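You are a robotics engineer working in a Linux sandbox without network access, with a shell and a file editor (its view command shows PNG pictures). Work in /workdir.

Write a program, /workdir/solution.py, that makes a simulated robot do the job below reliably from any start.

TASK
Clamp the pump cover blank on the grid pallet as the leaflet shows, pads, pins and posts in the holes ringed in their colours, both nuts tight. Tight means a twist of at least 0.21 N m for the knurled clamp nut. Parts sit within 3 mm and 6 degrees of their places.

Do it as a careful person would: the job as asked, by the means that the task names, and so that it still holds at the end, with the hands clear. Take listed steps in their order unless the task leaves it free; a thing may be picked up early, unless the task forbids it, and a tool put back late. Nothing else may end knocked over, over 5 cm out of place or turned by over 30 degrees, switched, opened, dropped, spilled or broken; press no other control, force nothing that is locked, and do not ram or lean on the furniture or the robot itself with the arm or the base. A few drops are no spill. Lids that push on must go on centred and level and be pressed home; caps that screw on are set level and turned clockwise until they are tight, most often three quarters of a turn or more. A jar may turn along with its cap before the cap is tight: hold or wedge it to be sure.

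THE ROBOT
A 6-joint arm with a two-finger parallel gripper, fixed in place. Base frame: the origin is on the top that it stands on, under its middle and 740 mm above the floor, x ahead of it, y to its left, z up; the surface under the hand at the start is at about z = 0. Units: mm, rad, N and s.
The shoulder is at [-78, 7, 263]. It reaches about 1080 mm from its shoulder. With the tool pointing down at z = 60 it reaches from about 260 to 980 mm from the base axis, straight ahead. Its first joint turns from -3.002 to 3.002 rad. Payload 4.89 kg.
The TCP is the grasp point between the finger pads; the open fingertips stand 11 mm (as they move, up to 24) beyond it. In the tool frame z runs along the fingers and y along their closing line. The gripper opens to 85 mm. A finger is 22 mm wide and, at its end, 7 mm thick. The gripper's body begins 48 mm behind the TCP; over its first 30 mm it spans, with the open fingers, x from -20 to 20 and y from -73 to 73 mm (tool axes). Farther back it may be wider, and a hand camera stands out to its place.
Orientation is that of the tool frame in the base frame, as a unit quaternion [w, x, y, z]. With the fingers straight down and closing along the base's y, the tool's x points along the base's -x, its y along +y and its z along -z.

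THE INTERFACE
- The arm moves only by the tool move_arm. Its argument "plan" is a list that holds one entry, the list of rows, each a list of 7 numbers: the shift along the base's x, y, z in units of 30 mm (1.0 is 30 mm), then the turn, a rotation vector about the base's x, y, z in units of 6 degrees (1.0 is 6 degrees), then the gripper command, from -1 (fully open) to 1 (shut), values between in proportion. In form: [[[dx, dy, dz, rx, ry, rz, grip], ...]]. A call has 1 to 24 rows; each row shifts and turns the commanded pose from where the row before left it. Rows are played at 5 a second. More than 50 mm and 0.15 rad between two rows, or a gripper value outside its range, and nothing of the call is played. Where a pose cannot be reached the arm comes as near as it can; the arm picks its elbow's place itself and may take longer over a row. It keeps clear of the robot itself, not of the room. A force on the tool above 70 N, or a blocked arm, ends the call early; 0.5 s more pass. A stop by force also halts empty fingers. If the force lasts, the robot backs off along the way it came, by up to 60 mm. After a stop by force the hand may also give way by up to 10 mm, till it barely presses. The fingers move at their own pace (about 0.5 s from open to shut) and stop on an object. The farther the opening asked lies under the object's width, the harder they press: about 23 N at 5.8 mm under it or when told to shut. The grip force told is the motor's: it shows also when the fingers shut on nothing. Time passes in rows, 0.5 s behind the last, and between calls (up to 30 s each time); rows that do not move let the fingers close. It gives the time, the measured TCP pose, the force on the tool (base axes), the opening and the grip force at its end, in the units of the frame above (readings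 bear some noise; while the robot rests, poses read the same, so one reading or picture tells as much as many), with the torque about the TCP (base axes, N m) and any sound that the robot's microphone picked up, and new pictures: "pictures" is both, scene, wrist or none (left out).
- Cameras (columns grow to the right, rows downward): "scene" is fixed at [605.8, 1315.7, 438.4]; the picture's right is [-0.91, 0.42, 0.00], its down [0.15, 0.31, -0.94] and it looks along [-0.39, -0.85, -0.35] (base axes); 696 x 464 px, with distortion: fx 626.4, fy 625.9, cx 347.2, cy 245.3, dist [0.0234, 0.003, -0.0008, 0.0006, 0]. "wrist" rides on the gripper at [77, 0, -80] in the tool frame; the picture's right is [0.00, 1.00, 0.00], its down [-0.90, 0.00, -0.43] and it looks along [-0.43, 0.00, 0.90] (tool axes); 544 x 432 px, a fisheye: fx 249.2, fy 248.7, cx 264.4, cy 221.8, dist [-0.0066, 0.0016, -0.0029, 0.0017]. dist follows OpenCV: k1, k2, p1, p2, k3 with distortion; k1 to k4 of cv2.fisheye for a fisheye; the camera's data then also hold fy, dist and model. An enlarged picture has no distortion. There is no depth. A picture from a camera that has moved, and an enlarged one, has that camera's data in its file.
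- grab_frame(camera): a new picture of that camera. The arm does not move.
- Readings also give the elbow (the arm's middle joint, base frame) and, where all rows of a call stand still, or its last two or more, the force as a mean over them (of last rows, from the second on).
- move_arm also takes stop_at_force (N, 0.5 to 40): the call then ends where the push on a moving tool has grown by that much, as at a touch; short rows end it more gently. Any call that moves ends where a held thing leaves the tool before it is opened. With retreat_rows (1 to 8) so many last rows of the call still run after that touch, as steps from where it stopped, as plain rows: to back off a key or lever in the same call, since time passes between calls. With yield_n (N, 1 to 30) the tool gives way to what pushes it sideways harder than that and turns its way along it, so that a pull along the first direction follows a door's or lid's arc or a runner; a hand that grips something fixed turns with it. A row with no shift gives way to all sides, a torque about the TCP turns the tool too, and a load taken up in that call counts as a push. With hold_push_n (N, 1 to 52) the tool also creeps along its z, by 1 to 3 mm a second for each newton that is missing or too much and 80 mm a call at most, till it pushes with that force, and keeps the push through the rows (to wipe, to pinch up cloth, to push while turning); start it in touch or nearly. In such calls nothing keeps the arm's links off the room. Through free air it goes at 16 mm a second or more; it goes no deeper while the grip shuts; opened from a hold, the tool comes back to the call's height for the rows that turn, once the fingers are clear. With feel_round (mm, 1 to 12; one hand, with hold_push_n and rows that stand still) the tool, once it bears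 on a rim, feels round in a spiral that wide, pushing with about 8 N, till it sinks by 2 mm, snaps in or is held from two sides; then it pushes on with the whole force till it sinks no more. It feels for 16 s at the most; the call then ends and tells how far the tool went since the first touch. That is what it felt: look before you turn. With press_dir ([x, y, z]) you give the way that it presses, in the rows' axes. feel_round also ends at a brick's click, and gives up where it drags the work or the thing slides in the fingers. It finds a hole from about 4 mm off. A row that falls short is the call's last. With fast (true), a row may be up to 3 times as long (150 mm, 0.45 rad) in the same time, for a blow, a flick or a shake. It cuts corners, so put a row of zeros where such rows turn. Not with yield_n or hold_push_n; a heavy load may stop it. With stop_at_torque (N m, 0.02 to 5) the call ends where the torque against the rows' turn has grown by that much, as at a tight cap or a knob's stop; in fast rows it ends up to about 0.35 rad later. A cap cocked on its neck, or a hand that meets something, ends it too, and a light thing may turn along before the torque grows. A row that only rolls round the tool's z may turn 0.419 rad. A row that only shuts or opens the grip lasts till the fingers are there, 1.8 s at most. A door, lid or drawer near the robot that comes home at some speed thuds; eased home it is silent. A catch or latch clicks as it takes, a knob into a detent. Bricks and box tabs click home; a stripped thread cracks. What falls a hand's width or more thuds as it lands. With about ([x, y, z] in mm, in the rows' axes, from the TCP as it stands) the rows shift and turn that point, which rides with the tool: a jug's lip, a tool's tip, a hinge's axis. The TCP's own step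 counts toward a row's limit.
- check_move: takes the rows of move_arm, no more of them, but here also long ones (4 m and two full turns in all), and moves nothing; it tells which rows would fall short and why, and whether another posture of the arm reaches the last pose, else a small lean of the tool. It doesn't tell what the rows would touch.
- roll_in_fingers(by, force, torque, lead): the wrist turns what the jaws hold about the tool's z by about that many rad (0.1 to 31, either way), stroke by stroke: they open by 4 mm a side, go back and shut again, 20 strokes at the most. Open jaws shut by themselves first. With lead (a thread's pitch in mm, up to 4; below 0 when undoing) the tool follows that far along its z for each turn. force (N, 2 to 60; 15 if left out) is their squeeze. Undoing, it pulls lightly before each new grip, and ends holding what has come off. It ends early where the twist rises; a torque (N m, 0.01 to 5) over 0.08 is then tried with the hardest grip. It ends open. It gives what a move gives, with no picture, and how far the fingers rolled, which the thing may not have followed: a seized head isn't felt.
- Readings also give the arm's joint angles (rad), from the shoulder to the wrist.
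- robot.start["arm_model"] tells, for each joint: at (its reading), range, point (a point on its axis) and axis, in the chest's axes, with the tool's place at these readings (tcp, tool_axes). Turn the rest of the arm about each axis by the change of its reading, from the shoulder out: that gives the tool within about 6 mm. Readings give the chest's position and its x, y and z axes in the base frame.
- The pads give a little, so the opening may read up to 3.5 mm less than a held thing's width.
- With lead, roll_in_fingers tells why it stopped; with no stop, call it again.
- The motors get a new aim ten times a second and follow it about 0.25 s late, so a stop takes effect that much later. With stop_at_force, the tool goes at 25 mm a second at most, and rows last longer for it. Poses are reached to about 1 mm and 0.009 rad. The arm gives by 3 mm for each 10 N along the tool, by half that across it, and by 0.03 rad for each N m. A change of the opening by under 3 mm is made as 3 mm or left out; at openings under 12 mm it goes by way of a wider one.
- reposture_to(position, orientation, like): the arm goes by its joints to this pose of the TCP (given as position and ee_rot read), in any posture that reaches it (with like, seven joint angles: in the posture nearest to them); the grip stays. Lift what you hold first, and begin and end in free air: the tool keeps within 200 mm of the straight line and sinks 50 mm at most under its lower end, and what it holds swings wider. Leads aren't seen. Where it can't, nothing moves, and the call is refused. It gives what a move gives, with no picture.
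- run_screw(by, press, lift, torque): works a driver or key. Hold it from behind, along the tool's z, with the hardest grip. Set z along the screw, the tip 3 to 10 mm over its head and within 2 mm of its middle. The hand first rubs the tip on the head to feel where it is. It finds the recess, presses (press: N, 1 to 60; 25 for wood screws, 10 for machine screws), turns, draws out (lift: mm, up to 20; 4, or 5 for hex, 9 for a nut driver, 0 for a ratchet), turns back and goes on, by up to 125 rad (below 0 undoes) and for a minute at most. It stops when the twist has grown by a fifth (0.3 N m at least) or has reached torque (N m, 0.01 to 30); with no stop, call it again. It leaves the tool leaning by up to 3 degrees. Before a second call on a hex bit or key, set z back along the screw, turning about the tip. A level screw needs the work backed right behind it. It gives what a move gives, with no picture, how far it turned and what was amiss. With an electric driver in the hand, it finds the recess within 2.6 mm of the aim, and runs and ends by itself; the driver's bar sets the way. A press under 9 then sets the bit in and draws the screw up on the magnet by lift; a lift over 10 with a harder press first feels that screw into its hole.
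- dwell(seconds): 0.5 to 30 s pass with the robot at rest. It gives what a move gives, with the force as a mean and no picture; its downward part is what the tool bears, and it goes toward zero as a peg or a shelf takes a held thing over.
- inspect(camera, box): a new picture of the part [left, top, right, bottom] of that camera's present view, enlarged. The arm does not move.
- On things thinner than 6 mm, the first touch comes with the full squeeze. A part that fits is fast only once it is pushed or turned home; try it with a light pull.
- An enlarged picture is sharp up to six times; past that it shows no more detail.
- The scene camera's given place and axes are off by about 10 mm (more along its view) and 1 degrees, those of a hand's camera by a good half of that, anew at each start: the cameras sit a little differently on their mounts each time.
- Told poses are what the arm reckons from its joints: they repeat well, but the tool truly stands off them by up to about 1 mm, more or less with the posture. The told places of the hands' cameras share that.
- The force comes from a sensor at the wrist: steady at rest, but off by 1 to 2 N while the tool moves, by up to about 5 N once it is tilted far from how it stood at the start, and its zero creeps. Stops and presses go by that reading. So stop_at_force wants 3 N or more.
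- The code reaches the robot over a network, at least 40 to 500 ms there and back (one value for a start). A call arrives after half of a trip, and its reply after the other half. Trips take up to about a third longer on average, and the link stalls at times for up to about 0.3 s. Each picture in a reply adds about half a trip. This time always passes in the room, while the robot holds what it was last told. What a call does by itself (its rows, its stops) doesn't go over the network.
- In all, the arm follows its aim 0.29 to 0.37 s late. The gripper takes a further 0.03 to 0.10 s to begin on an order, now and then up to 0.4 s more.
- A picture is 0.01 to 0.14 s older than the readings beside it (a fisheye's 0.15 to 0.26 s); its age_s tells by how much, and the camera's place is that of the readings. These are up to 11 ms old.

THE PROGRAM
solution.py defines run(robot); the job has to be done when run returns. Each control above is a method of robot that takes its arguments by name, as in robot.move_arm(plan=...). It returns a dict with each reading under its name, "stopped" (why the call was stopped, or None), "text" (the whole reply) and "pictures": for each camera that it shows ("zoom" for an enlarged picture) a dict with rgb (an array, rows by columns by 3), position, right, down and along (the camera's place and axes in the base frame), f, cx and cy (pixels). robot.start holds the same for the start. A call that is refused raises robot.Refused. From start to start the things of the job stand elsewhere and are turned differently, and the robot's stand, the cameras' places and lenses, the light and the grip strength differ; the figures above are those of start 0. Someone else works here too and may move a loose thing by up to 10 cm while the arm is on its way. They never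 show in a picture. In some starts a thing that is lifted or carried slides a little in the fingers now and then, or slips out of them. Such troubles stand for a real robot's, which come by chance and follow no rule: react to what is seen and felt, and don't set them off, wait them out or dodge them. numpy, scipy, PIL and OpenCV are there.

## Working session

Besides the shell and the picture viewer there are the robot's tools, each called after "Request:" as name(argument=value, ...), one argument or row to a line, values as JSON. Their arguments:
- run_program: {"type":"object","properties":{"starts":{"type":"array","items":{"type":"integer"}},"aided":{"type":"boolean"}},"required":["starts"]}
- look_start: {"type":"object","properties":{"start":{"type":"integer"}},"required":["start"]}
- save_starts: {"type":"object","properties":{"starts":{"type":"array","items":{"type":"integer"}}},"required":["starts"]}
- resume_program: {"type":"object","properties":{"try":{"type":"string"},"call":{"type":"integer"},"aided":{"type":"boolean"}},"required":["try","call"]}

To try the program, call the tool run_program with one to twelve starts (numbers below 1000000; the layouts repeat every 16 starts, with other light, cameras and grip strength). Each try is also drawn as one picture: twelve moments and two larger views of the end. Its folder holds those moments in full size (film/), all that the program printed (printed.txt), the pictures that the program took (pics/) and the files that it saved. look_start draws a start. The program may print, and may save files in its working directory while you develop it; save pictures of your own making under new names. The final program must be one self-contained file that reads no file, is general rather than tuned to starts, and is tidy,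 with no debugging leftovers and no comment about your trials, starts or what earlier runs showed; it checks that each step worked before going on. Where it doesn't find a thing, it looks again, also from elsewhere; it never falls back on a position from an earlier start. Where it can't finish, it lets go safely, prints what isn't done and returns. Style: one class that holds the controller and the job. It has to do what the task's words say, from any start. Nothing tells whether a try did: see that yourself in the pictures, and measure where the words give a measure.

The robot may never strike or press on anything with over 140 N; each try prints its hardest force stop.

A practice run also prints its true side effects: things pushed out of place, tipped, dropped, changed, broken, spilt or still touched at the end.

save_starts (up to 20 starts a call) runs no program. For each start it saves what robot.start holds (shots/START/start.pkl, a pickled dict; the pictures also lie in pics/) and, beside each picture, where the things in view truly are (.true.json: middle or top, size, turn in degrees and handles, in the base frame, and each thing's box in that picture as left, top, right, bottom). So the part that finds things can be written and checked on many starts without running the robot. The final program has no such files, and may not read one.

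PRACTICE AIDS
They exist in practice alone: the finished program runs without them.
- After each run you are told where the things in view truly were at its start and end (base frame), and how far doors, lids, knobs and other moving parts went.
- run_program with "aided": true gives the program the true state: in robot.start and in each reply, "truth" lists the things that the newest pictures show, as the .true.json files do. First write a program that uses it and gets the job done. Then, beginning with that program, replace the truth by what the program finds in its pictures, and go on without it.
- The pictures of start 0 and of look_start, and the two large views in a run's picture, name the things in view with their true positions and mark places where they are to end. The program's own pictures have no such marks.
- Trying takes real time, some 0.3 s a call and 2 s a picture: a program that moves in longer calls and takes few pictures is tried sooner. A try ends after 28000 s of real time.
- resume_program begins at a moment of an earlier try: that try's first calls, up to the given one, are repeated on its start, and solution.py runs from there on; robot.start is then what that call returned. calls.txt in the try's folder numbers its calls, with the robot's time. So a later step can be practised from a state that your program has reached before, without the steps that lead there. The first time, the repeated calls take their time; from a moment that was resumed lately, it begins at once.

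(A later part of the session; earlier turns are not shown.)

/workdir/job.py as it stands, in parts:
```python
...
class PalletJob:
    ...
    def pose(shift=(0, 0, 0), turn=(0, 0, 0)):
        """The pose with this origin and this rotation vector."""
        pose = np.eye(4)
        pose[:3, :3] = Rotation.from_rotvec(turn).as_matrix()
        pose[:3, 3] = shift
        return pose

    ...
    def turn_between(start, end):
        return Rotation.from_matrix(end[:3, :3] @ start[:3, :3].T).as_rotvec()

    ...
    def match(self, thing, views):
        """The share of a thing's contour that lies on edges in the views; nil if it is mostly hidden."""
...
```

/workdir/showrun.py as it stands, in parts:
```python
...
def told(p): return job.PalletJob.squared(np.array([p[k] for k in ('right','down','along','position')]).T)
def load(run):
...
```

Request:
run_program(
  starts=[2,13,1,3,5,6],
  aided=true,
)

```text
start 2: the program ran to its end; ended at 451 s after 247 calls; force stops 0; side effects: gp heel0 is still touched; picture: runs/018_start2/film.png
truly, at the start (base frame, mm): rest pad middle [460.0, -61.0, 16.0], turned -27.0 degrees; rest pad middle [725.0, -31.0, 16.0], turned 10.0 degrees; rest pad middle [654.0, -299.0, 16.0], turned -55.0 degrees; locating pin middle [514.0, -268.0, 24.0], turned 97.0 degrees; locating pin middle [598.0, -258.0, 24.0], turned -98.0 degrees; heel post middle [757.0, -273.0, 9.0], turned -13.0 degrees; heel post middle [806.0, -72.0, 26.0], turned 84.0 degrees; pump cover blank middle [270.0, -90.0, 17.0], turned -145.0 degrees; clamp arm middle [304.0, -316.0, 8.0], turned -159.0 degrees; thick washer middle [147.0, -437.0, 5.0], turned -24.0 degrees; clamp arm middle [166.0, -122.0, 8.0], turned -85.0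 degrees; thick washer middle [294.0, -231.0, 5.0], turned -166.0 degrees; knurled clamp nut middle [552.0, -316.0, 7.0], turned -69.0 degrees; knurled clamp nut middle [195.0, -271.0, 7.0], turned 156.0 degrees; pallet leaflet middle [543.0, -476.0, 133.0], turned 178.0 degrees
truly, at the end (base frame, mm): rest pad middle [535.0, -140.0, 22.0], turned 25.0 degrees; rest pad middle [535.0, -210.0, 22.0], turned -54.0 degrees; locating pin middle [465.0, -140.0, 30.0], turned 157.0 degrees; locating pin middle [500.0, -210.0, 30.0], turned -112.0 degrees; heel post middle [756.0, -273.0, 21.0], turned -13.0 degrees; heel post middle [605.0, -175.0, 32.0], turned 84.0 degrees; pump cover blank middle [500.0, -175.0, 55.0], turned -180.0 degrees; clamp arm middle [304.0, -316.0, 8.0], turned -159.0 degrees; thick washer middle [147.0, -437.0, 5.0], turned -24.0 degrees; clamp arm middle [166.0, -122.0, 8.0], turned -85.0 degrees; thick washer middle [294.0, -231.0, 5.0], turned -166.0 degrees; knurled clamp nut middle [552.0, -316.0, 7.0], turned -69.0 degrees; knurled clamp nut middle [195.0, -271.0, 7.0], turned 156.0 degrees; pin holder middle [793.0, -210.0, 9.0], turned 162.0 degrees; grid pallet middle [500.0, -172.0, 42.0], turned -180.0 degrees; pallet leaflet middle [543.0, -476.0, 133.0], turned 178.0 degrees
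Setback with the pad: the fingers did not get the pad.
Setback with the post: no free way leads there.
Setback with the post: no free way leads there.
Setback with the post: no free way leads there.
Setback with the post: no free way leads there.
Setback with the post: no free way leads there.
Setback with the post: no free way leads there.
Setback with the post: no free way leads there.
Setback with the post: no free way leads there.
Stopped: the post could not be mounted. Not mounted: post, arm, arm, washer, washer, nut, nut.
The hand stays where it is: no free way leads there.

start 13: the program ran to its end; ended at 955 s after 371 calls; force stops 0; side effects: none; picture: runs/018_start13/film.png
truly, at the start (base frame, mm): rest pad middle [584.0, -69.0, 16.0], turned 12.0 degrees; rest pad middle [832.0, -269.0, 16.0], turned 61.0 degrees; rest pad middle [661.0, -352.0, 16.0], turned 147.0 degrees; locating pin middle [454.0, -126.0, 24.0], turned 132.0 degrees; locating pin middle [403.0, -387.0, 24.0], turned -69.0 degrees; heel post middle [576.0, -359.0, 26.0], turned 113.0 degrees; heel post middle [754.0, -334.0, 26.0], turned -29.0 degrees; pump cover blank middle [196.0, -178.0, 17.0], turned -147.0 degrees; clamp arm middle [83.0, -263.0, 8.0], turned -124.0 degrees; thick washer middle [373.0, -338.0, 5.0], turned 7.0 degrees; clamp arm middle [-52.0, -277.0, 8.0], turned -177.0 degrees; thick washer middle [220.0, -427.0, 5.0], turned 177.0 degrees; knurled clamp nut middle [492.0, -390.0, 7.0], turned -31.0 degrees; knurled clamp nut middle [203.0, -293.0, 7.0], turned -21.0 degrees; pallet leaflet middle [467.0, -528.0, 133.0], turned -179.0 degrees; grid pallet middle [400.0, -222.0, 42.0], turned 180.0 degrees
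truly, at the end (base frame, mm): rest pad middle [435.0, -190.0, 22.0], turned 27.0 degrees; rest pad middle [435.0, -260.0, 22.0], turned 31.0 degrees; rest pad middle [365.0, -225.0, 22.0], turned 73.0 degrees; locating pin middle [365.0, -189.0, 30.0], turned 178.0 degrees; locating pin middle [400.0, -259.0, 30.0], turned -68.0 degrees; heel post middle [505.0, -225.0, 32.0], turned 143.0 degrees; heel post middle [295.0, -224.0, 32.0], turned -30.0 degrees; pump cover blank middle [399.0, -224.0, 55.0], turned -180.0 degrees; clamp arm middle [324.0, -225.0, 58.0], turned 179.0 degrees; thick washer middle [470.0, -226.0, 71.0], turned 19.0 degrees; clamp arm middle [476.0, -225.0, 58.0], turned 0.0 degrees; thick washer middle [330.0, -225.0, 71.0], turned -153.0 degrees; knurled clamp nut middle [470.0, -225.0, 83.0], turned -99.0 degrees; knurled clamp nut middle [330.0, -224.0, 83.0], turned -162.0 degrees; grid pallet middle [400.0, -222.0, 42.0], turned 180.0 degrees; pallet leaflet middle [467.0, -528.0, 133.0], turned -179.0 degrees
The blank is clamped and both nuts are tight.

start 1: the program ran to its end; ended at 1687 s after 889 calls; force stops 0; side effects: none; picture: runs/018_start1/film.png
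truly, at the start (base frame, mm): rest pad middle [517.0, -271.0, 16.0], turned -83.0 degrees; rest pad middle [569.0, -23.0, 16.0], turned -171.0 degrees; rest pad middle [719.0, -331.0, 16.0], turned 64.0 degrees; locating pin middle [652.0, -276.0, 24.0], turned 10.0 degrees; locating pin middle [610.0, -282.0, 24.0], turned 120.0 degrees; heel post middle [612.0, -72.0, 26.0], turned -6.0 degrees; heel post middle [479.0, -20.0, 26.0], turned 4.0 degrees; pump cover blank middle [197.0, -204.0, 17.0], turned -177.0 degrees; clamp arm middle [139.0, -421.0, 8.0], turned 179.0 degrees; thick washer middle [252.0, -338.0, 5.0], turned -65.0 degrees; clamp arm middle [74.0, -269.0, 8.0], turned 2.0 degrees; thick washer middle [274.0, -280.0, 5.0], turned -162.0 degrees; knurled clamp nut middle [441.0, -323.0, 7.0], turned -91.0 degrees; knurled clamp nut middle [347.0, -25.0, 7.0], turned 178.0 degrees; pallet leaflet middle [481.0, -496.0, 133.0], turned 177.0 degrees; grid pallet middle [450.0, -172.0, 42.0], turned 180.0 degrees
truly, at the end (base frame, mm): rest pad middle [485.0, -210.0, 22.0], turned 157.0 degrees; rest pad middle [485.0, -140.0, 22.0], turned 47.0 degrees; locating pin middle [415.0, -140.0, 30.0], turned 85.0 degrees; locating pin middle [450.0, -211.0, 30.0], turned 122.0 degrees; heel post middle [555.0, -175.0, 32.0], turned -51.0 degrees; heel post middle [531.0, -304.0, 26.0], turned -1.0 degrees; pump cover blank middle [450.0, -176.0, 55.0], turned 179.0 degrees; clamp arm middle [139.0, -421.0, 8.0], turned 179.0 degrees; thick washer middle [252.0, -338.0, 5.0], turned -65.0 degrees; clamp arm middle [74.0, -269.0, 8.0], turned 2.0 degrees; thick washer middle [274.0, -280.0, 5.0], turned -162.0 degrees; knurled clamp nut middle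 [441.0, -323.0, 7.0], turned -91.0 degrees; knurled clamp nut middle [347.0, -25.0, 7.0], turned 178.0 degrees; pallet leaflet middle [481.0, -496.0, 133.0], turned 177.0 degrees; grid pallet middle [450.0, -172.0, 42.0], turned 180.0 degrees; pin holder middle [710.0, -200.0, 9.0], turned -180.0 degrees
Setback with the pad: no free way leads there.
Setback with the pad: the pad is no longer where it was.
Setback with the pad: no free way leads there.
Setback with the pad: no free way leads there.
Setback with the pad: no free way leads there.
Setback with the pad: no free way leads there.
Setback with the pad: no free way leads there.
Setback with the pin: no free way leads there.
Setback with the pin: no free way leads there.
Setback with the pin: no free way leads there.
Setback with the pin: no free way leads there.
Setback with the pin: the pin is no longer where it was.
Setback with the pin: no free way leads there.
Setback with the blank: the blank does not show in its seat.
Setback with the post: the post is no longer where it was.
Setback with the post: the post is no longer where it was.
Setback with the post: the pallet is not to be seen.
Setback with the post: the pallet is not to be seen.
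Setback with the post: the pallet is not to be seen.
Setback with the post: the pallet is not to be seen.
Setback with the post: the pallet is not to be seen.
Setback with the post: the pallet is not to be seen.
Setback with the post: the pallet is not to be seen.
Setback with the post: the pallet is not to be seen.
Stopped: the post could not be mounted. Not mounted: post, arm, arm, washer, washer, nut, nut.

start 3: the program ran to its end; ended at 562 s after 365 calls; force stops 0; side effects: none; picture: runs/018_start3/film.png
truly, at the start (base frame, mm): rest pad middle [720.0, -79.0, 16.0], turned 41.0 degrees; rest pad middle [608.0, -340.0, 16.0], turned 40.0 degrees; rest pad middle [766.0, -128.0, 16.0], turned 3.0 degrees; locating pin middle [562.0, -320.0, 24.0], turned 89.0 degrees; locating pin middle [828.0, -148.0, 24.0], turned -34.0 degrees; heel post middle [907.0, -245.0, 26.0], turned -44.0 degrees; heel post middle [658.0, -354.0, 26.0], turned -173.0 degrees; pump cover blank middle [235.0, -236.0, 17.0], turned -155.0 degrees; clamp arm middle [168.0, -485.0, 8.0], turned -129.0 degrees; thick washer middle [522.0, -359.0, 5.0], turned -141.0 degrees; clamp arm middle [108.0, -244.0, 8.0], turned -54.0 degrees; thick washer middle [431.0, -126.0, 5.0], turned 103.0 degrees; knurled clamp nut middle [329.0, -255.0, 7.0], turned -98.0 degrees; knurled clamp nut middle [377.0, -91.0, 7.0], turned -16.0 degrees; grid pallet middle [500.0, -222.0, 42.0], turned 180.0 degrees; pin holder middle [760.0, -250.0, 9.0], turned 180.0 degrees
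truly, at the end (base frame, mm): rest pad middle [465.0, -225.0, 22.0], turned 146.0 degrees; rest pad middle [535.0, -260.0, 22.0], turned 43.0 degrees; rest pad middle [535.0, -190.0, 22.0], turned -10.0 degrees; locating pin middle [562.0, -320.0, 24.0], turned 89.0 degrees; locating pin middle [828.0, -148.0, 24.0], turned -34.0 degrees; heel post middle [907.0, -245.0, 26.0], turned -44.0 degrees; heel post middle [658.0, -354.0, 26.0], turned -173.0 degrees; pump cover blank middle [235.0, -236.0, 17.0], turned -155.0 degrees; clamp arm middle [168.0, -485.0, 8.0], turned -129.0 degrees; thick washer middle [522.0, -359.0, 5.0], turned -141.0 degrees; clamp arm middle [108.0, -244.0, 8.0], turned -54.0 degrees; thick washer middle [431.0, -126.0, 5.0], turned 103.0 degrees; knurled clamp nut middle [329.0, -255.0, 7.0], turned -98.0 degrees; knurled clamp nut middle [377.0, -91.0, 7.0], turned -16.0 degrees; grid pallet middle [500.0, -222.0, 42.0], turned -180.0 degrees; pallet leaflet middle [502.0, -529.0, 133.0], turned -173.0 degrees
Setback with the pad: a move ended early: stopped in row 9: the held thing left the tool; the commanded pose is now the measured one.
Setback with the pad: the pad is no longer where it was.
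Setback with the pad: the pad does not show in its seat.
Setback with the pad: the pad does not go home.
Setback with the pad: the pad does not show in its seat.
Setback with the pad: the pad is no longer where it was.
Setback with the pad: the pad is no longer where it was.
Setback with the pad: the pad is no longer where it was.
Setback with the pad: the pad is no longer where it was.
Setback with the pad: the pad is no longer where it was.
Setback with the pad: the pad is no longer where it was.
Stopped: the pad could not be mounted. Not mounted: pad, pin, pin, blank, post, post, arm, arm, washer, washer, nut, nut.

start 5: the program ran to its end; ended at 1063 s after 366 calls; force stops 0; side effects: none; picture: runs/018_start5/film.png
truly, at the start (base frame, mm): rest pad middle [294.0, -391.0, 16.0], turned 110.0 degrees; rest pad middle [353.0, -392.0, 16.0], turned -107.0 degrees; rest pad middle [298.0, -251.0, 16.0], turned -55.0 degrees; locating pin middle [316.0, -175.0, 24.0], turned -83.0 degrees; locating pin middle [58.0, -480.0, 24.0], turned -102.0 degrees; heel post middle [36.0, -524.0, 26.0], turned -121.0 degrees; heel post middle [301.0, -136.0, 26.0], turned -159.0 degrees; pump cover blank middle [176.0, -710.0, 17.0], turned -111.0 degrees; clamp arm middle [87.0, -808.0, 8.0], turned 4.0 degrees; thick washer middle [164.0, -893.0, 5.0], turned -166.0 degrees; clamp arm middle [327.0, -778.0, 8.0], turned 73.0 degrees; thick washer middle [292.0, -515.0, 5.0], turned -102.0 degrees; knurled clamp nut middle [343.0, -590.0, 7.0], turned 27.0 degrees; knurled clamp nut middle [383.0, -839.0, 7.0], turned 0.0 degrees; grid pallet middle [172.0, -500.0, 42.0], turned -90.0 degrees; pallet leaflet middle [500.0, -456.0, 133.0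], turned -87.0 degrees
truly, at the end (base frame, mm): rest pad middle [175.0, -535.0, 22.0], turned -94.0 degrees; rest pad middle [140.0, -465.0, 22.0], turned -76.0 degrees; locating pin middle [210.0, -500.0, 30.0], turned -83.0 degrees; locating pin middle [140.0, -535.0, 30.0], turned -147.0 degrees; heel post middle [175.0, -605.0, 32.0], turned 165.0 degrees; heel post middle [175.0, -395.0, 32.0], turned -113.0 degrees; pump cover blank middle [174.0, -501.0, 55.0], turned -90.0 degrees; clamp arm middle [175.0, -575.0, 58.0], turned -91.0 degrees; thick washer middle [175.0, -569.0, 71.0], turned -166.0 degrees; clamp arm middle [175.0, -424.0, 58.0], turned 90.0 degrees; thick washer middle [175.0, -429.0, 71.0], turned -117.0 degrees; knurled clamp nut middle [175.0, -430.0, 83.0], turned -174.0 degrees; knurled clamp nut middle [175.0, -570.0, 83.0], turned 174.0 degrees; grid pallet middle [172.0, -500.0, 42.0], turned -90.0 degrees; pallet leaflet middle [500.0, -456.0, 133.0], turned -87.0 degrees
Setback with the pad: the fingers did not get the pad.
Setback with the blank: the blank does not show in its seat.
The blank is clamped and both nuts are tight.

start 6: the program ran to its end; ended at 1124 s after 406 calls; force stops 0; side effects: none; picture: runs/018_start6/film.png
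truly, at the start (base frame, mm): rest pad middle [604.0, -211.0, 16.0], turned -73.0 degrees; rest pad middle [723.0, -363.0, 16.0], turned -41.0 degrees; rest pad middle [740.0, 32.0, 16.0], turned -14.0 degrees; locating pin middle [764.0, -278.0, 24.0], turned 108.0 degrees; locating pin middle [863.0, -75.0, 24.0], turned -77.0 degrees; heel post middle [717.0, -265.0, 26.0], turned 156.0 degrees; heel post middle [561.0, -275.0, 26.0], turned 112.0 degrees; pump cover blank middle [234.0, -136.0, 17.0], turned 153.0 degrees; clamp arm middle [382.0, -257.0, 8.0], turned -39.0 degrees; thick washer middle [418.0, -30.0, 5.0], turned -120.0 degrees; clamp arm middle [93.0, -290.0, 8.0], turned 11.0 degrees; thick washer middle [315.0, -255.0, 5.0], turned -22.0 degrees; knurled clamp nut middle [524.0, -222.0, 7.0], turned -119.0 degrees; knurled clamp nut middle [459.0, -257.0, 7.0], turned -97.0 degrees; pallet leaflet middle [443.0, -418.0, 133.0], turned 177.0 degrees; grid pallet middle [500.0, -122.0, 42.0], turned 180.0 degrees
truly, at the end (base frame, mm): rest pad middle [535.0, -89.0, 22.0], turned -28.0 degrees; locating pin middle [500.0, -159.0, 30.0], turned 93.0 degrees; locating pin middle [465.0, -89.0, 30.0], turned -48.0 degrees; heel post middle [395.0, -124.0, 32.0], turned 141.0 degrees; heel post middle [605.0, -125.0, 32.0], turned 112.0 degrees; pump cover blank middle [500.0, -124.0, 55.0], turned -180.0 degrees; clamp arm middle [576.0, -124.0, 58.0], turned 0.0 degrees; thick washer middle [570.0, -125.0, 71.0], turned -120.0 degrees; clamp arm middle [425.0, -124.0, 58.0], turned -180.0 degrees; thick washer middle [430.0, -125.0, 71.0], turned 8.0 degrees; knurled clamp nut middle [430.0, -124.0, 83.0], turned 68.0 degrees; knurled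 clamp nut middle [570.0, -124.0, 83.0], turned -123.0 degrees; grid pallet middle [500.0, -121.0, 42.0], turned 180.0 degrees; pin holder middle [760.0, -150.0, 9.0], turned 180.0 degrees; pallet leaflet middle [443.0, -418.0, 133.0], turned 177.0 degrees
Cannot look at [  59. -127.]: no free way leads there.
Cannot look at [  59. -127.]: no free way leads there.
The blank is clamped and both nuts are tight.
```

```bash
cd /workdir && cut -c1-190 runs/018_start3/trace.txt | sed -n 18,150p
```

```text
[  55     86s   84r]   add post [ 899.97 -241.     25.74] err [-7.03  4.   -0.26] tilt 0
[  55     86s   84r]   add washer [ 638.93 -352.33    4.85] err [116.93   6.67  -0.15] tilt 0
[  59     97s   94r]   add arm [ 165.84 -481.1     7.99] err [-2.16  3.9  -0.01] tilt 0
[  79    144s  147r]   add washer [ 638.41 -392.41    4.85] err [116.41 -33.41  -0.15] tilt 0
[  98    185s  187r]   add holder [ 750.13 -253.82    8.48] 
[  98    185s  187r] mount pad 
[ 103    196s  195r]   fit pad pic31 m=0.88 moved [-2.58 -0.44  0.13] [-0.  0. -0.] err [-1.77  1.97  0.56] tilt 0
[ 105    201s  198r]   touch False left [0. 0. 0.] F [0.1, 0.0, -0.1] w 31.5 
[ 106    203s  200r]   shut w 19.9 lean 0.0 at [ 606.4 -338.6   39.4]
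[ 110    207s  205r]   grip [0. 0. 0.] [0. 0. 0.] err [-0.02  0.11 -0.05] tilt 2
[ 110    207s  205r]   fit pallet pic32 m=0.56 moved [-0.95 -0.21  0.  ] [ 0.    0.   -0.03] err [-3.12  0.16  1.6 ] tilt 0
[ 112    212s  209r]   touch True left [ 1.84 -0.39  3.92] F [1.0, -0.5, 0.2] w 19.9 e
[ 116    217s  214r]   fit pad pic33 m=0.66 moved [-0.47  0.27 -0.  ] [-0.01 -0.03 -0.  ] err [-2.4   1.56  1.8 ] tilt 0
[ 116    217s  214r] mount pad 
[ 121    225s  221r]   fit pad pic34 m=0.89 moved [-1.28  2.92  0.13] [-0.  0.  0.] err [-3.98  1.62  0.56] tilt 0
[ 123    231s  224r]   touch False left [0. 0. 0.] F [-0.2, -0.2, -0.5] w 31.5 
[ 124    233s  225r]   shut w 19.9 lean 0.0 at [716.4 -78.2  40.2]
[ 127    236s  229r]   TEXT [ 613.9 -155.2  133.4] 0.0 ['stopped in row 9: the held thing left the tool; the commanded pose is now the measured one']
[ 127    236s  229r]   !! lower_onto RuntimeError('a move ended early: stopped in row 9: the held thing left the tool; the commanded pose is now the measured one')
[ 127    236s  229r] recover pad 
[ 128    238s  230r]   search  
[ 131    241s  236r]     add pad [ 538.56 -193.77   34.44] err [ 3.56 66.23 12.44] tilt 0
[ 131    241s  236r] mount pad 
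[ 136    252s  242r]   fit pad pic36 m=0.20 moved [ 0.1  -0.23  0.01] [0. 0. 0.] err [ 3.65 66.   12.45] tilt 0
[ 136    252s  242r]   !! look_again RuntimeError('the pad is no longer where it was')
[ 136    252s  242r] recover pad 
[ 136    252s  242r]   examine_seat pad 
[ 139    254s  244r]     fit pallet pic37 m=0.88 moved [ 0.07 -0.24  0.  ] [-0.    0.   -0.02] err [-3.05 -0.07  1.6 ] tilt 0
[ 148    262s  253r]     fit pad pic40 m=0.15 moved [-0.23  0.69 -0.54] [ 1.07 -0.15  0.01] err [-4.32 71.39  1.26] tilt 0
[ 148    262s  253r]     fit pad pic40 m=0.22 moved [-0.73  0.72 -0.17] [0.8  0.61 0.01] err [-4.6  71.5   5.63] tilt 0
[ 148    262s  253r]     fit pad pic40 m=0.19 moved [-0.79  0.59 -1.19] [0.45 0.66 0.  ] err [-4.64 71.47  8.61] tilt 0
[ 148    262s  253r]     fit pad pic40 m=0.18 moved [-0.64  0.16 -0.49] [-0.28  0.56 -0.  ] err [-4.52 71.25 13.31] tilt 0
[ 148    262s  253r]   search  
[ 151    266s  258r]     examine pad 
[ 160    278s  273r]       add pad [593.7  -77.74   9.87] err [-1.3   0.26 -0.13] tilt 90
[ 160    278s  273r] mount pad 
[ 165    288s  280r]   fit pad pic45 m=0.81 moved [-3.32  0.1   0.03] [-0.  0. -0.] err [-3.96 -0.26  0.47] tilt 0
[ 167    293s  283r]   touch False left [0. 0. 0.] F [0.0, -0.2, -0.2] w 31.9 
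[ 168    295s  285r]   shut w 19.9 lean 0.0 at [ 762.9 -128.4   40.5]
[ 172    300s  291r]   grip [0. 0. 0.] [0. 0. 0.] err [-0.53  1.09  1.36] tilt 2
[ 172    300s  291r]   fit pallet pic46 m=0.46 moved [ 0.39 -0.51  0.  ] [-0.    0.    0.01] err [-2.66 -0.58  1.61] tilt 0
[ 175    303s  296r]   fit pallet pic47 m=0.77 moved [ 0.16 -0.06  0.03] [ 0.   -0.   -0.09] err [-2.89 -0.13  0.28] tilt 0
[ 178    307s  300r]   grip [0. 0. 0.] [0. 0. 0.] err [-1.2   0.85  1.32] tilt 2
[ 180    311s  305r]   touch True left [ 1.15 -0.69 18.14] F [0.5, -0.5, 0.4] w 19.9 e
[ 181    317s  312r]   feel [  1.7   0.5 -12.1] stopped in row 5: it sank and bears again, or is held from two sides; the commanded pose is now the measured one
[ 185    321s  316r]   fit pad pic49 m=0.58 moved [-0.07 -0.39 -0.07] [0.02 0.   0.  ] err [-3.89  0.5   0.41] tilt 0
[ 185    321s  316r]   !! mount RuntimeError('the pad does not show in its seat')
[ 185    321s  316r] recover pad 
[ 185    321s  316r]   examine_seat pad 
[ 188    324s  319r]     fit pallet pic50 m=0.78 moved [0.12 0.1  0.01] [ 0.   -0.    0.04] err [-2.77 -0.03  0.29] tilt 0
[ 197    332s  329r]     fit pad pic53 m=0.67 moved [0.8  0.02 1.3 ] [ 1.08  0.63 -0.  ] err [-2.75  0.73  1.79] tilt 0
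[ 197    332s  329r]     fit pad pic53 m=0.67 moved [ 0.6   0.02 -2.52] [ 1.19  0.94 -0.01] err [-2.86  0.7   1.97] tilt 0
[ 197    332s  329r]     fit pad pic53 m=0.44 moved [ 0.43  0.17 -1.89] [1.68 1.22 0.  ] err [-2.96  0.71  6.59] tilt 0
[ 197    332s  329r]     fit pad pic53 m=0.33 moved [ 0.92 -0.76  2.09] [-0.23 -0.17  0.  ] err [-2.86  0.32 14.59] tilt 0
[ 197    332s  329r]   search  
[ 197    332s  329r] mount pad 
[ 203    343s  337r]   fit pad pic54 m=0.85 moved [-0.77  1.92  0.01] [-0.    0.    0.15] err [-2.04  2.15 -0.12] tilt 90
[ 205    348s  341r]   touch False left [0. 0. 0.] F [0.4, -0.5, -0.3] w 31.5 
[ 206    350s  342r]   shut w 19.9 lean 36.0 at [576.1 -89.4  27.4]
[ 211    358s  352r]   grip [0. 0. 0.] [0. 0. 0.] err [1.61 1.47 2.68] tilt 3
[ 211    358s  352r]   fit pallet pic55 m=0.24 moved [-0.1   0.47 -0.  ] [ 0.    0.   -0.01] err [-2.87  0.44  0.29] tilt 0
[ 214    362s  357r]   fit pallet pic56 m=0.76 moved [-1.1   0.08  0.03] [-0.   -0.   -0.01] err [-3.88  0.05  0.28] tilt 0
[ 217    366s  363r]   grip [0. 0. 0.] [0. 0. 0.] err [2.01 1.18 2.66] tilt 3
[ 219    370s  367r]   touch True left [ 1.24 -0.09 19.15] F [1.0, 1.5, -0.6] w 19.5 e
[ 220    387s  395r]   feel [ 0.6 -3.  -0.3] 
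[ 221    387s  397r]   grip [0. 0. 0.] [0. 0. 0.] err [2.09 0.39 1.78] tilt 1
[ 225    392s  403r]   grip [0. 0. 0.] [0. 0. 0.] err [2.27 1.36 2.44] tilt 0
[ 225    392s  403r]   fit pallet pic59 m=0.38 moved [-0.51  0.17  0.  ] [0.   0.   0.02] err [-4.39  0.22  0.28] tilt 0
[ 228    395s  407r]   fit pallet pic60 m=0.79 moved [-0.01  0.27  0.04] [ 0.   -0.   -0.06] err [-3.88  0.32  0.29] tilt 0
[ 228    395s  407r]   !! lower_onto RuntimeError('the pad does not go home')
[ 228    395s  407r] recover pad 
[ 228    395s  407r]   set_aside
[ 231    400s  411r]     grip [0. 0. 0.] [0. 0. 0.] err [1.88 0.41 2.24] tilt 1
[ 233    404s  414r]     touch True left [ 0.82 -0.19 11.08] F [0.4, 0.9, -0.6] w 19.5 
[ 236    409s  416r]   search  
[ 236    409s  416r] mount pad 
[ 241    416s  420r]   fit pad pic62 m=0.92 moved [-2.72  1.66  0.09] [-0.    0.01 -0.  ] err [-0.67  2.14  0.54] tilt 0
[ 243    421s  423r]   touch False left [0. 0. 0.] F [0.3, 0.3, 0.4] w 31.5 
[ 244    423s  424r]   shut w 19.9 lean 0.0 at [ 398.3 -355.7   39.7]
[ 248    427s  429r]   grip [0. 0. 0.] [0. 0. 0.] err [-0.69 -0.11  0.9 ] tilt 1
[ 248    427s  429r]   fit pallet pic63 m=0.41 moved [-0.16 -0.55 -0.  ] [-0.  0. -0.] err [-4.04 -0.23  0.29] tilt 0
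[ 251    430s  433r]   fit pallet pic64 m=0.76 moved [-0.04 -0.21  0.03] [-0.   -0.    0.06] err [-3.93  0.11  0.28] tilt 0
[ 254    434s  436r]   grip [0. 0. 0.] [0. 0. 0.] err [-0.6   0.11  1.05] tilt 1
[ 256    438s  439r]   touch True left [ 0.62  0.65 17.64] F [0.8, -0.3, 0.6] w 19.9 e
[ 257    445s  446r]   feel [  3.3   0.2 -12.1] stopped in row 5: it sank and bears again, or is held from two sides; the commanded pose is now the measured one
[ 261    449s  449r]   fit pad pic66 m=0.15 moved [-0.04 -0.1  -0.02] [ 0. -0. -0.] err [-3.83 -1.05  0.45] tilt 0
[ 261    449s  449r]   !! mount RuntimeError('the pad does not show in its seat')
[ 261    449s  449r] recover pad 
[ 261    449s  449r]   examine_seat pad 
[ 264    452s  451r]     fit pallet pic67 m=0.68 moved [0.6  0.22 0.01] [-0.    0.   -0.02] err [-3.33  0.33  0.29] tilt 0
[ 273    460s  458r]     fit pad pic70 m=0.59 moved [1.38 1.39 1.49] [ 1.35 -0.08  0.01] err [-1.84  0.29  1.97] tilt 0
[ 273    460s  458r]     fit pad pic70 m=0.64 moved [ 1.24  1.05 -1.17] [ 0.75 -0.04  0.01] err [-1.97  0.12  3.32] tilt 0
[ 273    460s  458r]     fit pad pic70 m=0.54 moved [ 1.24  0.91 -3.08] [ 0.6  -0.14 -0.  ] err [-2.    0.02  5.4 ] tilt 0
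[ 273    460s  458r]     fit pad pic70 m=0.40 moved [0.97 0.76 0.4 ] [ 1.4  -0.94 -0.  ] err [-2.49 -0.35 12.87] tilt 0
[ 273    460s  458r]   search  
[ 273    460s  458r] mount pad 
[ 278    467s  463r]   fit pad pic71 m=0.54 moved [-0.27 -0.05 -1.21] [-1.63  1.53  0.02] err [-1.8   0.54  2.1 ] tilt 0
[ 278    467s  463r]   !! look_again RuntimeError('the pad is no longer where it was')
[ 278    467s  463r] recover pad 
[ 278    467s  463r]   examine_seat pad 
[ 281    470s  465r]     fit pallet pic72 m=0.73 moved [0.36 0.07 0.01] [ 0.  0. -0.] err [-2.97  0.4   0.3 ] tilt 0
[ 290    478s  471r]     fit pad pic75 m=0.67 moved [1.   1.15 1.91] [ 0.8  -0.27  0.  ] err [-1.92  0.28  2.41] tilt 0
[ 290    478s  471r]     fit pad pic75 m=0.66 moved [ 0.84  0.95 -1.76] [ 0.53 -0.07  0.  ] err [-2.02  0.15  2.74] tilt 0
[ 290    478s  471r]     fit pad pic75 m=0.56 moved [ 1.01  0.96 -3.23] [ 0.92 -0.55  0.  ] err [-1.99  0.05  5.26] tilt 0
[ 290    478s  471r]     fit pad pic75 m=0.48 moved [1.33 1.01 0.32] [ 2.17 -2.29 -0.  ] err [-2.17 -0.26 12.79] tilt 0
[ 290    478s  471r]   search  
[ 290    478s  471r] mount pad 
[ 295    486s  475r]   fit pad pic76 m=0.56 moved [-0.4   0.12 -1.06] [-1.18  1.75  0.03] err [-1.82  0.74  1.34] tilt 0
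[ 295    486s  475r]   !! look_again RuntimeError('the pad is no longer where it was')
[ 295    486s  475r] recover pad 
[ 295    486s  475r]   examine_seat pad 
[ 298    488s  477r]     fit pallet pic77 m=0.74 moved [0.42 0.08 0.01] [ 0.   -0.   -0.01] err [-2.55  0.48  0.31] tilt 0
[ 307    496s  483r]     fit pad pic80 m=0.64 moved [0.84 0.94 0.24] [0.32 0.07 0.  ] err [-1.57  0.29  0.74] tilt 0
[ 307    496s  483r]     fit pad pic80 m=0.68 moved [ 0.69  0.81 -1.81] [ 0.17 -0.15 -0.  ] err [-1.78  0.21  2.7 ] tilt 0
[ 307    496s  483r]     fit pad pic80 m=0.61 moved [ 0.54 -0.08 -4.53] [-1.51  0.02 -0.01] err [-1.88 -0.2   3.97] tilt 0
[ 307    496s  483r]     fit pad pic80 m=0.42 moved [ 0.83  0.35 -0.03] [ 0.39 -1.37 -0.  ] err [-1.98 -0.32 12.47] tilt 0
[ 307    496s  483r]   search  
[ 307    496s  483r] mount pad 
[ 312    504s  487r]   fit pad pic81 m=0.59 moved [-0.4   0.34 -0.86] [-0.34  1.48  0.  ] err [-1.75  0.65  1.83] tilt 0
[ 312    504s  487r]   !! look_again RuntimeError('the pad is no longer where it was')
[ 312    504s  487r] recover pad 
[ 312    504s  487r]   examine_seat pad 
[ 315    507s  489r]     fit pallet pic82 m=0.75 moved [-0.1   0.02  0.01] [ 0. -0.  0.] err [-2.66  0.49  0.31] tilt 0
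[ 324    515s  495r]     fit pad pic85 m=0.63 moved [ 1.02  1.14 -1.05] [ 1.28 -0.86 -0.  ] err [-1.75  0.23 -0.54] tilt 0
[ 324    515s  495r]     fit pad pic85 m=0.66 moved [ 0.53  0.84 -1.36] [ 0.38 -0.09  0.  ] err [-2.02  0.19  3.15] tilt 0
[ 324    515s  495r]     fit pad pic85 m=0.61 moved [ 0.42  0.05 -4.11] [-1.1   0.09 -0.  ] err [-2.08 -0.17  4.41] tilt 0
[ 324    515s  495r]     fit pad pic85 m=0.46 moved [ 0.69  0.51 -0.81] [ 0.78 -1.   -0.  ] err [-2.12 -0.25 11.7 ] tilt 0
[ 324    515s  495r]   search  
[ 324    515s  495r] mount pad 
[ 329    522s  499r]   fit pad pic86 m=0.55 moved [-0.43  0.14 -0.89] [-0.81  1.71  0.  ] err [-1.96  0.57  2.25] tilt 0
[ 329    522s  499r]   !! look_again RuntimeError('the pad is no longer where it was')
[ 329    522s  499r] recover pad 
[ 329    522s  499r]   examine_seat pad 
```

```bash
cd /workdir && for s in 3 1 5; do cut -c1-150 runs/018_start$s/trace.txt | sed -n 1,19p; done; cat showrun.py; cat dev.py
```

```text
[   0      0s    0r] find_pallet
[   4      4s   10r] find_leaflet
[  14     18s   23r] measure_pallet
[  33     49s   48r] search  
[  36     56s   55r]   add washer [ 423.59 -127.85    4.86] err [-7.41 -1.85 -0.14] tilt 0
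[  36     56s   55r]   add washer [ 522.48 -359.28    4.86] err [ 0.48 -0.28 -0.14] tilt 0
[  36     56s   55r]   add pad [ 608.82 -337.59   16.43] err [0.82 2.41 0.43] tilt 0
[  36     56s   55r]   add pin [ 561.79 -318.46   23.75] err [-0.21  1.54 -0.25] tilt 0
[  36     56s   55r]   add nut [ 324.43 -260.54    8.26] err [-4.57 -5.54  1.26] tilt 0
[  36     56s   55r]   add nut [367.87 -95.18   8.24] err [-9.13 -4.18  1.24] tilt 0
[  36     56s   55r]   add post [ 658.74 -349.63   25.74] err [ 0.74  4.37 -0.26] tilt 0
[  39     62s   62r]   add blank [ 230.23 -233.3    17.  ] err [-4.77  2.7   0.  ] tilt 0
[  39     62s   62r]   add arm [ 102.32 -245.83    7.99] err [-5.68 -1.83 -0.01] tilt 0
[  39     62s   62r]   examine pad 
[  52     80s   77r]   add pad [ 765.35 -128.36   16.43] err [-0.65 -0.36  0.43] tilt 0
[  52     80s   77r]   add pad [717.3  -80.3   16.44] err [-2.7  -1.3   0.44] tilt 0
[  52     80s   77r]   add pin [ 828.21 -146.81   23.75] err [ 0.21  1.19 -0.25] tilt 0
[  55     86s   84r]   add post [ 899.97 -241.     25.74] err [-7.03  4.   -0.26] tilt 0
[  55     86s   84r]   add washer [ 638.93 -352.33    4.85] err [116.93   6.67  -0.15] tilt 0
[   0      0s    0r] find_pallet
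[   4      5s    7r] find_leaflet
[  18     44s   35r] measure_pallet
[  37     79s   59r] search  
[  40     86s   66r]   add pad [ 515.4  -272.53   16.43] err [-1.6  -1.53  0.43] tilt 0
[  40     86s   66r]   add washer [ 272.18 -276.56    4.85] err [-1.82  3.44 -0.15] tilt 0
[  40     86s   66r]   add pad [572.09 -24.93  16.43] err [ 3.09 -1.93  0.43] tilt 0
[  40     86s   66r]   add post [614.33 -75.37  25.74] err [ 2.33 -3.37 -0.26] tilt 0
[  40     86s   66r]   add post [482.57 -20.06  25.75] err [ 3.57 -0.06 -0.25] tilt 0
[  40     86s   66r]   add nut [350.73 -24.44   8.23] err [3.73 0.56 1.23] tilt 0
[  40     86s   66r]   add nut [ 438.75 -322.28    8.25] err [-2.25  0.72  1.25] tilt 0
[  40     86s   66r]   add pin [ 608.45 -285.08   23.74] err [-1.55 -3.08 -0.26] tilt 0
[  40     86s   66r]   examine pin 
[  49    100s   81r]     add pin [ 652.49 -275.74   22.75] err [ 0.49  0.26 -1.25] tilt 0
[  53    110s   91r]   add blank [ 197.42 -205.63   16.97] err [ 0.42 -1.63 -0.03] tilt 0
[  53    110s   91r]   add arm [  73.62 -268.08    8.01] err [-0.38  0.92  0.01] tilt 0
[  53    110s   91r]   add arm [ 135.25 -420.69    7.98] err [-3.75  0.31 -0.02] tilt 0
[  53    110s   91r]   add washer [ 250.6  -340.2     4.86] err [-1.4  -2.2  -0.14] tilt 0
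[  60    130s  105r]   add pad [ 719.72 -329.94   16.47] err [0.72 1.06 0.47] tilt 0
[   0      0s    0r] find_pallet
[   4      6s    8r] find_leaflet
[   8     16s   15r] measure_pallet
[  26     48s   36r] search  
[  29     56s   46r]   add blank [ 174.86 -711.     16.95] err [-1.14 -1.   -0.05] tilt 0
[  29     56s   46r]   add post [  35.96 -524.36   25.73] err [-0.04 -0.36 -0.27] tilt 0
[  29     56s   46r]   add washer [ 291.79 -516.94    4.85] err [-0.21 -1.94 -0.15] tilt 0
[  29     56s   46r]   add pin [  57.49 -480.34   23.75] err [-0.51 -0.34 -0.25] tilt 0
[  29     56s   46r]   add pad [ 294.65 -392.82   16.45] err [ 0.65 -1.82  0.45] tilt 0
[  29     56s   47r]   add pad [ 353.07 -393.85   16.44] err [ 0.07 -1.85  0.44] tilt 0
[  29     56s   47r]   add nut [ 342.54 -591.91    8.24] err [-0.46 -1.91  1.24] tilt 0
[  32     64s   54r]   add arm [  87.03 -808.51    7.99] err [ 0.03 -0.51 -0.01] tilt 0
[  32     64s   54r]   add arm [ 327.05 -780.91    7.99] err [ 0.05 -2.91 -0.01] tilt 0
[  32     64s   54r]   add washer [ 162.55 -894.26    4.85] err [-1.45 -1.26 -0.15] tilt 0
[  32     64s   54r]   examine pad 
[  44     85s   71r]   add holder [ 199.94 -241.59    8.55] 
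[  44     85s   71r]   add pad [ 297.3  -252.99   16.45] err [-0.7  -1.99  0.45] tilt 0
[  44     85s   71r]   add post [ 300.8  -137.72   25.75] err [-0.2  -1.72 -0.25] tilt 0
[  44     85s   71r]   add pin [ 315.89 -177.86   23.74] err [-0.11 -2.86 -0.26] tilt 0
import sys; from dev import *
from showlog import draw, sheet
def told(p): return job.PalletJob.squared(np.array([p[k] for k in ('right','down','along','position')]).T)
def load(run):
    import glob
    d=glob.glob(f'/workdir/runs/{run}*')[0]; log=pickle.load(open(d+'/log.pkl','rb')); j=job.PalletJob(Stub(0))
    j.mounts=[np.linalg.inv(e.get('measured',e['tool']))@told(e['pic']) for e in log]*3
    def at(i):
        j.held=None; j.measured=log[i].get('measured',log[i]['tool'])
        e=log[i]; j.tool=e['tool']; j.reading=dict(width=e['opening']); j.camera_fix=e['fix']; v=j.make_view(e['pic']); v.truth=e['truth']
        j.things=[j.thing(k,p) for k,p,_,_ in e['things']]; j.held=None
        for t,x in zip(j.things,e['things']):
            if t.kind=='pallet': j.pallet=t
            if x[3]: j.held=t
        for t,x in zip(j.things,e['things']):
            if x[2]: t.seat=np.linalg.inv(j.pallet.pose)@t.pose
        return v
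    return j,at,log
if __name__=='__main__':
    j,at,log=load(sys.argv[1]); ims=[]
    for i in eval(sys.argv[2]):
        v=at(i); im=draw(j,v,[t for t in j.things if t.kind not in('stand','leaflet') and (len(sys.argv)<4 or t.kind in sys.argv[3])]); cv2.putText(im,str(i),(5,25),0,0.8,(0,255,255),2); ims.append(im)
    sheet(ims,cols=min(3,len(ims)),size=500)
"""dev helpers: offline robot stub, truth, recording"""
import pickle,numpy as np,cv2,json,os,time
from types import SimpleNamespace as Record
import job
from job import UP
NAMES={'rest pad':'pad','locating pin':'pin','heel post':'post','pump cover blank':'blank','clamp arm':'arm','thick washer':'washer','knurled clamp nut':'nut','grid pallet':'pallet','pallet leaflet':'leaflet'}
LAY=pickle.load(open('/workdir/layouts.pkl','rb'))
P=job.PalletJob.pose
def thing(t):
    k=NAMES.get(t['name'],'holder'); a=np.radians(t['yaw']); c=np.array(t['centre'],float)
    if k=='leaflet': T=P([c[0],c[1],0],a*UP)@P(turn=np.pi/2*UP)@P(turn=(np.pi/2,0,0))
    elif k=='pallet': T=P([c[0],c[1],0],a*UP)@P((0,3,0))
    elif k=='arm': T=P([c[0],c[1],0],(a+np.pi)*UP)
    else: T=P([c[0],c[1],0],a*UP)
    return Record(kind=k,pose=T,views=[],seat=None,truth=t)
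def truth(layout):
    out=[]
    for t in LAY[layout].values():
        x=thing(t)
        if not any(o.kind==x.kind and np.linalg.norm(o.pose[:3,3]-x.pose[:3,3])<15 for o in out): out.append(x)
    if not any(o.kind=='holder' for o in out):
        out.append(Record(kind='holder',pose=[o for o in out if o.kind=='pallet'][0].pose@P((-260,25,0)),views=[],seat=None,truth={}))
    return out
class Stub:
    def __init__(s,n=0): s.start=pickle.load(open(f'/workdir/shots/{n}/start.pkl','rb'))
    def check_move(s,plan): return {'text':'every row is in reach'}
def startno():
    return int(os.path.basename(os.getcwd()).split('start')[1].split('_')[0])
class Spy:
    """wraps the robot and records pictures with truth"""
    def __init__(s,robot):
        s.r=robot; s.start=robot.start; s.Refused=robot.Refused; s.truth=robot.start.get('truth'); s.calls=0
    def __getattr__(s,name):
        f=getattr(s.r,name)
        def call(**k):
            out=f(**k); s.calls+=1
            if out.get('truth') is not None: s.truth=out['truth']
            return out
        return call
```

```bash
cd /workdir && cat > t_cal3.py <<'E'
import sys; from showrun import *
np.set_printoptions(precision=2,suppress=True,linewidth=200)
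from scipy.spatial.transform import Rotation as R
for run in sys.argv[1:]:
    j,at,log=load(run)
    n=[i for i,e in enumerate(log) if not np.allclose(e['fix'],np.eye(4))][0]
    print(run,'first calibrated',n,'fix',log[n]['fix'][:3,3],np.degrees(R.from_matrix(log[n]['fix'][:3,:3]).as_rotvec()))
    for i in range(n-6,n):
        v=at(i); j.pallet.pose=[p for k,p,_,_ in log[n]['things'] if k=='pallet'][0]; v.camera=v.told@log[n]['fix']
        b=j.pallet.pose; m0=j.match(j.pallet,[v]); m=j.fit(j.pallet,[v],(10,10,10,.03,.03,.2),reaches=(3,3,2,2,1.5,1,.7))
        print('  ',i,v.told[:3,3],'%.2f %.2f'%(m0,m),j.pallet.pose[:3,3]-b[:3,3],np.degrees(j.turn_between(b,j.pallet.pose)))
    print('  pallet',b[:3,3],[ (t['centre'],t['yaw']) for e in log[:n] for t in e['truth'] or [] if 'grid' in t['name']][:1])
E
python3 t_cal3.py 018_start3 018_start1/ 018_start5 018_start13 018_start6 018_start2 2>&1 | tail -60
```

```text
018_start3 first calibrated 11 fix [ -8.9    5.77 -12.98] [-0.35  0.72 -1.84]
   5 [ 518.9 -199.   340.4] 0.82 0.88 [-0.44 -0.04  0.03] [0.16 0.45 0.01]
   6 [ 492.3 -194.6  220.4] 0.70 0.86 [ 0.51 -0.39  0.06] [0.08 0.65 0.01]
   7 [ 386.6 -251.1  235.6] 0.72 0.79 [ 0.06  0.31 -0.26] [-0.13  0.34 -0.11]
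   8 [ 463.4 -232.8  340.3] 0.74 0.88 [-0.55  0.26  0.88] [ 0.09  0.79 -0.  ]
   9 [ 501.2 -234.3  220.6] 0.85 0.88 [0.45 0.05 0.04] [-0.02  0.35 -0.01]
   10 [ 492.1 -141.9  250.6] 0.62 0.84 [ 0.94 -0.12  0.29] [-0.41  0.86 -0.12]
  pallet [ 497.92 -224.62    1.35] [([500.0, -222.0, 42.0], 180.0)]
Traceback (most recent call last):
  File "/workdir/t_cal3.py", line 5, in <module>
    j,at,log=load(run)
             ~~~~^^^^^
  File "/workdir/showrun.py", line 6, in load
    d=glob.glob(f'/workdir/runs/{run}*')[0]; log=pickle.load(open(d+'/log.pkl','rb')); j=job.PalletJob(Stub(0))
                                                             ~~~~^^^^^^^^^^^^^^^^^^^
FileNotFoundError: [Errno 2] No such file or directory: '/workdir/runs/018_start1/film/log.pkl'
```

```bash
cd /workdir && sed -i "s|d=glob.glob(f'/workdir/runs/{run}\*')\[0\]|d=glob.glob(f'/workdir/runs/{run}')[0]|" showrun.py && cat > t_cal3.py <<'E'
import sys; from showrun import *
np.set_printoptions(precision=2,suppress=True,linewidth=200)
from scipy.spatial.transform import Rotation as R
for run in sys.argv[1:]:
    j,at,log=load(run)
    n=[i for i,e in enumerate(log) if not np.allclose(e['fix'],np.eye(4))][0]
    print(run,'first calibrated',n,'fix',log[n]['fix'][:3,3],np.degrees(R.from_matrix(log[n]['fix'][:3,:3]).as_rotvec()))
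    for i in range(n-6,n):
        v=at(i); j.pallet.pose=[p for k,p,_,_ in log[n]['things'] if k=='pallet'][0]; v.camera=v.told@log[n]['fix']
        b=j.pallet.pose; m0=j.match(j.pallet,[v]); m=j.fit(j.pallet,[v],(10,10,10,.03,.03,.2),reaches=(3,3,2,2,1.5,1,.7))
        M=np.linalg.inv(log[i]['measured'])@v.told
        print('  ',i,v.told[:3,3],v.told[:3,0],'%.2f %.2f'%(m0,m),j.pallet.pose[:3,3]-b[:3,3],np.degrees(j.turn_between(b,j.pallet.pose)),M[:3,3],M[:3,2],round(v.lens['f']),round(v.lens['cx']),round(v.lens['cy']))
    print('  pallet',b[:3,3],[ (t['centre'],t['yaw']) for e in log[:n] for t in e['truth'] or [] if 'grid' in t['name']][:1])
E
python3 t_cal3.py 018_start3 018_start1 018_start5 018_start13 2>&1 | tail -60; python3 showrun.py 018_start3 "range(5,11)"
```

```text
018_start3 first calibrated 11 fix [ -8.9    5.77 -12.98] [-0.35  0.72 -1.84]
   5 [ 518.9 -199.   340.4] [ 0.5  -0.87  0.  ] 0.82 0.88 [-0.44 -0.04  0.03] [0.16 0.45 0.01] [ 76.47  -0.18 -80.19] [-0.43 -0.    0.9 ] 534 273 519
   6 [ 492.3 -194.6  220.4] [ 1. -0. -0.] 0.70 0.86 [ 0.51 -0.39  0.06] [0.08 0.65 0.01] [ 77.06  -0.96 -80.22] [-0.43  0.    0.9 ] 279 273 444
   7 [ 386.6 -251.1  235.6] [0.44 0.83 0.34] 0.72 0.79 [ 0.06  0.31 -0.26] [-0.13  0.34 -0.11] [ 77.08   0.08 -80.5 ] [-0.43  0.    0.9 ] 360 273 474
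   8 [ 463.4 -232.8  340.3] [-0.5   0.87  0.01] 0.74 0.88 [-0.55  0.26  0.88] [ 0.09  0.79 -0.  ] [ 77.05   0.63 -80.34] [-0.43  0.    0.9 ] 534 273 519
   9 [ 501.2 -234.3  220.6] [-0.87 -0.5  -0.01] 0.85 0.88 [0.45 0.05 0.04] [-0.02  0.35 -0.01] [ 76.62   0.7  -80.32] [-0.43 -0.    0.9 ] 279 273 444
   10 [ 492.1 -141.9  250.6] [-1. -0.  0.] 0.62 0.84 [ 0.94 -0.12  0.29] [-0.41  0.86 -0.12] [ 77.18   0.43 -80.22] [-0.43  0.    0.9 ] 360 273 474
  pallet [ 497.92 -224.62    1.35] [([500.0, -222.0, 42.0], 180.0)]
018_start1 first calibrated 11 fix [7.18 4.77 1.78] [ 0.35 -0.2   0.71]
   5 [ 472.9 -162.8  347. ] [ 0.5  -0.86 -0.  ] 0.85 0.85 [-0.04  0.01 -0.08] [0.04 0.09 0.01] [ 77.67   0.29 -80.02] [-0.43 -0.    0.9 ] 534 273 519
   6 [ 432.2 -160.5  227. ] [ 0.87  0.5  -0.  ] 0.83 0.83 [-0.13 -0.04 -0.04] [-0.22 -0.1  -0.  ] [ 77.22   0.15 -80.29] [-0.43 -0.    0.9 ] 279 273 444
   7 [ 373.7 -251.2  247. ] [0.46 0.8  0.39] 0.72 0.74 [ 0.16  0.16 -0.05] [0.36 0.2  0.04] [ 76.53   0.46 -80.13] [-0.43 -0.    0.9 ] 360 273 474
   8 [ 413.5 -195.8  346.4] [-0.5   0.87  0.  ] 0.82 0.83 [-0.08 -0.01  0.31] [0.21 0.15 0.02] [ 76.64  -0.39 -80.09] [-0.43  0.    0.9 ] 534 273 519
   9 [ 454.4 -197.1  228.1] [-0.87 -0.5   0.  ] 0.81 0.82 [ 0.17 -0.04  0.2 ] [0.05 0.2  0.02] [ 77.24  -0.56 -80.42] [-0.43  0.    0.9 ] 279 273 444
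   10 [ 442.1 -105.1  256.2] [-1. -0. -0.] 0.77 0.78 [-0.12  0.05 -0.16] [ 0.04 -0.19  0.05] [ 77.2   -0.46 -80.22] [-0.43  0.    0.9 ] 360 273 474
  pallet [ 450.55 -175.38    0.06] [([450.0, -172.0, 42.0], 180.0)]
018_start5 first calibrated 9 fix [ 4.06  5.01 14.36] [-0.62 -0.75  0.05]
   3 [ 195.8 -437.6  348. ] [-0.5  -0.85  0.17] 0.89 0.90 [ 0.14  0.06 -0.06] [0.06 0.02 0.02] [ 77.49   0.72 -80.19] [-0.43 -0.    0.9 ] 534 273 519
   4 [ 178.  -428.5  224.2] [ 0.87 -0.49  0.09] 0.83 0.83 [-0.14 -0.07  0.17] [ 0.12 -0.04 -0.02] [ 76.04   0.34 -80.35] [-0.43  0.    0.9 ] 279 273 444
   5 [  71.  -513.   251.6] [0.8  0.46 0.39] 0.79 0.81 [-0.12 -0.05  0.09] [ 0.17 -0.06  0.06] [ 76.33  -0.21 -80.58] [-0.43  0.    0.9 ] 360 273 474
   6 [ 106.6 -414.6  338.6] [ 0.5   0.86 -0.1 ] 0.83 0.86 [ 0.33 -0.08 -0.44] [-0.08 -0.19 -0.03] [ 76.28  -0.75 -79.96] [-0.43  0.    0.9 ] 534 273 519
   7 [ 135.6 -469.3  230.1] [-0.86  0.49 -0.18] 0.85 0.86 [ 0.01 -0.11 -0.01] [-0.05 -0.23  0.01] [ 77.71  -0.43 -80.55] [-0.43 -0.    0.9 ] 279 273 444
   8 [ 231.6 -449.2  261.8] [-0.5   0.87  0.  ] 0.82 0.85 [-0.28  0.13 -0.23] [-0.19  0.21  0.04] [ 77.99  -0.39 -80.33] [-0.43 -0.    0.9 ] 360 273 474
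  pallet [ 174.89 -501.14    0.25] [([172.0, -500.0, 42.0], -90.0)]
018_start13 first calibrated 11 fix [-1.16  1.91  3.33] [-0.37  0.38 -0.4 ]
   5 [ 430.6 -221.5  347.7] [-0.   -1.   -0.01] 0.87 0.88 [ 0.04  0.15 -0.11] [0.23 0.18 0.01] [ 77.44  -0.14 -80.26] [-0.43 -0.    0.9 ] 532 273 521
   6 [ 397.2 -198.9  228.6] [ 1. -0. -0.] 0.88 0.89 [-0.16 -0.1   0.06] [0.01 0.13 0.02] [ 77.09   0.18 -80.31] [-0.43  0.    0.9 ] 279 273 444
   7 [ 293.9 -256.4  243.4] [0.44 0.83 0.34] 0.89 0.90 [ 0.09 -0.04  0.2 ] [ 0.06 -0.09 -0.02] [ 75.93   0.42 -80.29] [-0.43  0.    0.9 ] 360 273 474
   8 [ 364.1 -220.5  348.4] [-0.  1.  0.] 0.91 0.92 [-0.03  0.17  0.18] [ 0.08 -0.02 -0.01] [ 76.5    0.03 -80.3 ] [-0.43  0.    0.9 ] 534 273 519
   9 [ 397.  -241.5  228.3] [-1.  0. -0.] 0.87 0.91 [-0.17 -0.15  0.08] [ 0.27 -0.17 -0.01] [ 76.8   -0.34 -80.4 ] [-0.43 -0.    0.9 ] 279 273 444
   10 [ 397.5 -147.   258.3] [-1. -0. -0.] 0.85 0.86 [ 0.07 -0.04 -0.29] [ 0.05 -0.16  0.05] [ 77.    -0.67 -80.3 ] [-0.43  0.    0.9 ] 360 273 474
  pallet [ 400.93 -224.71    0.13] [([400.0, -222.0, 42.0], 180.0)]
```

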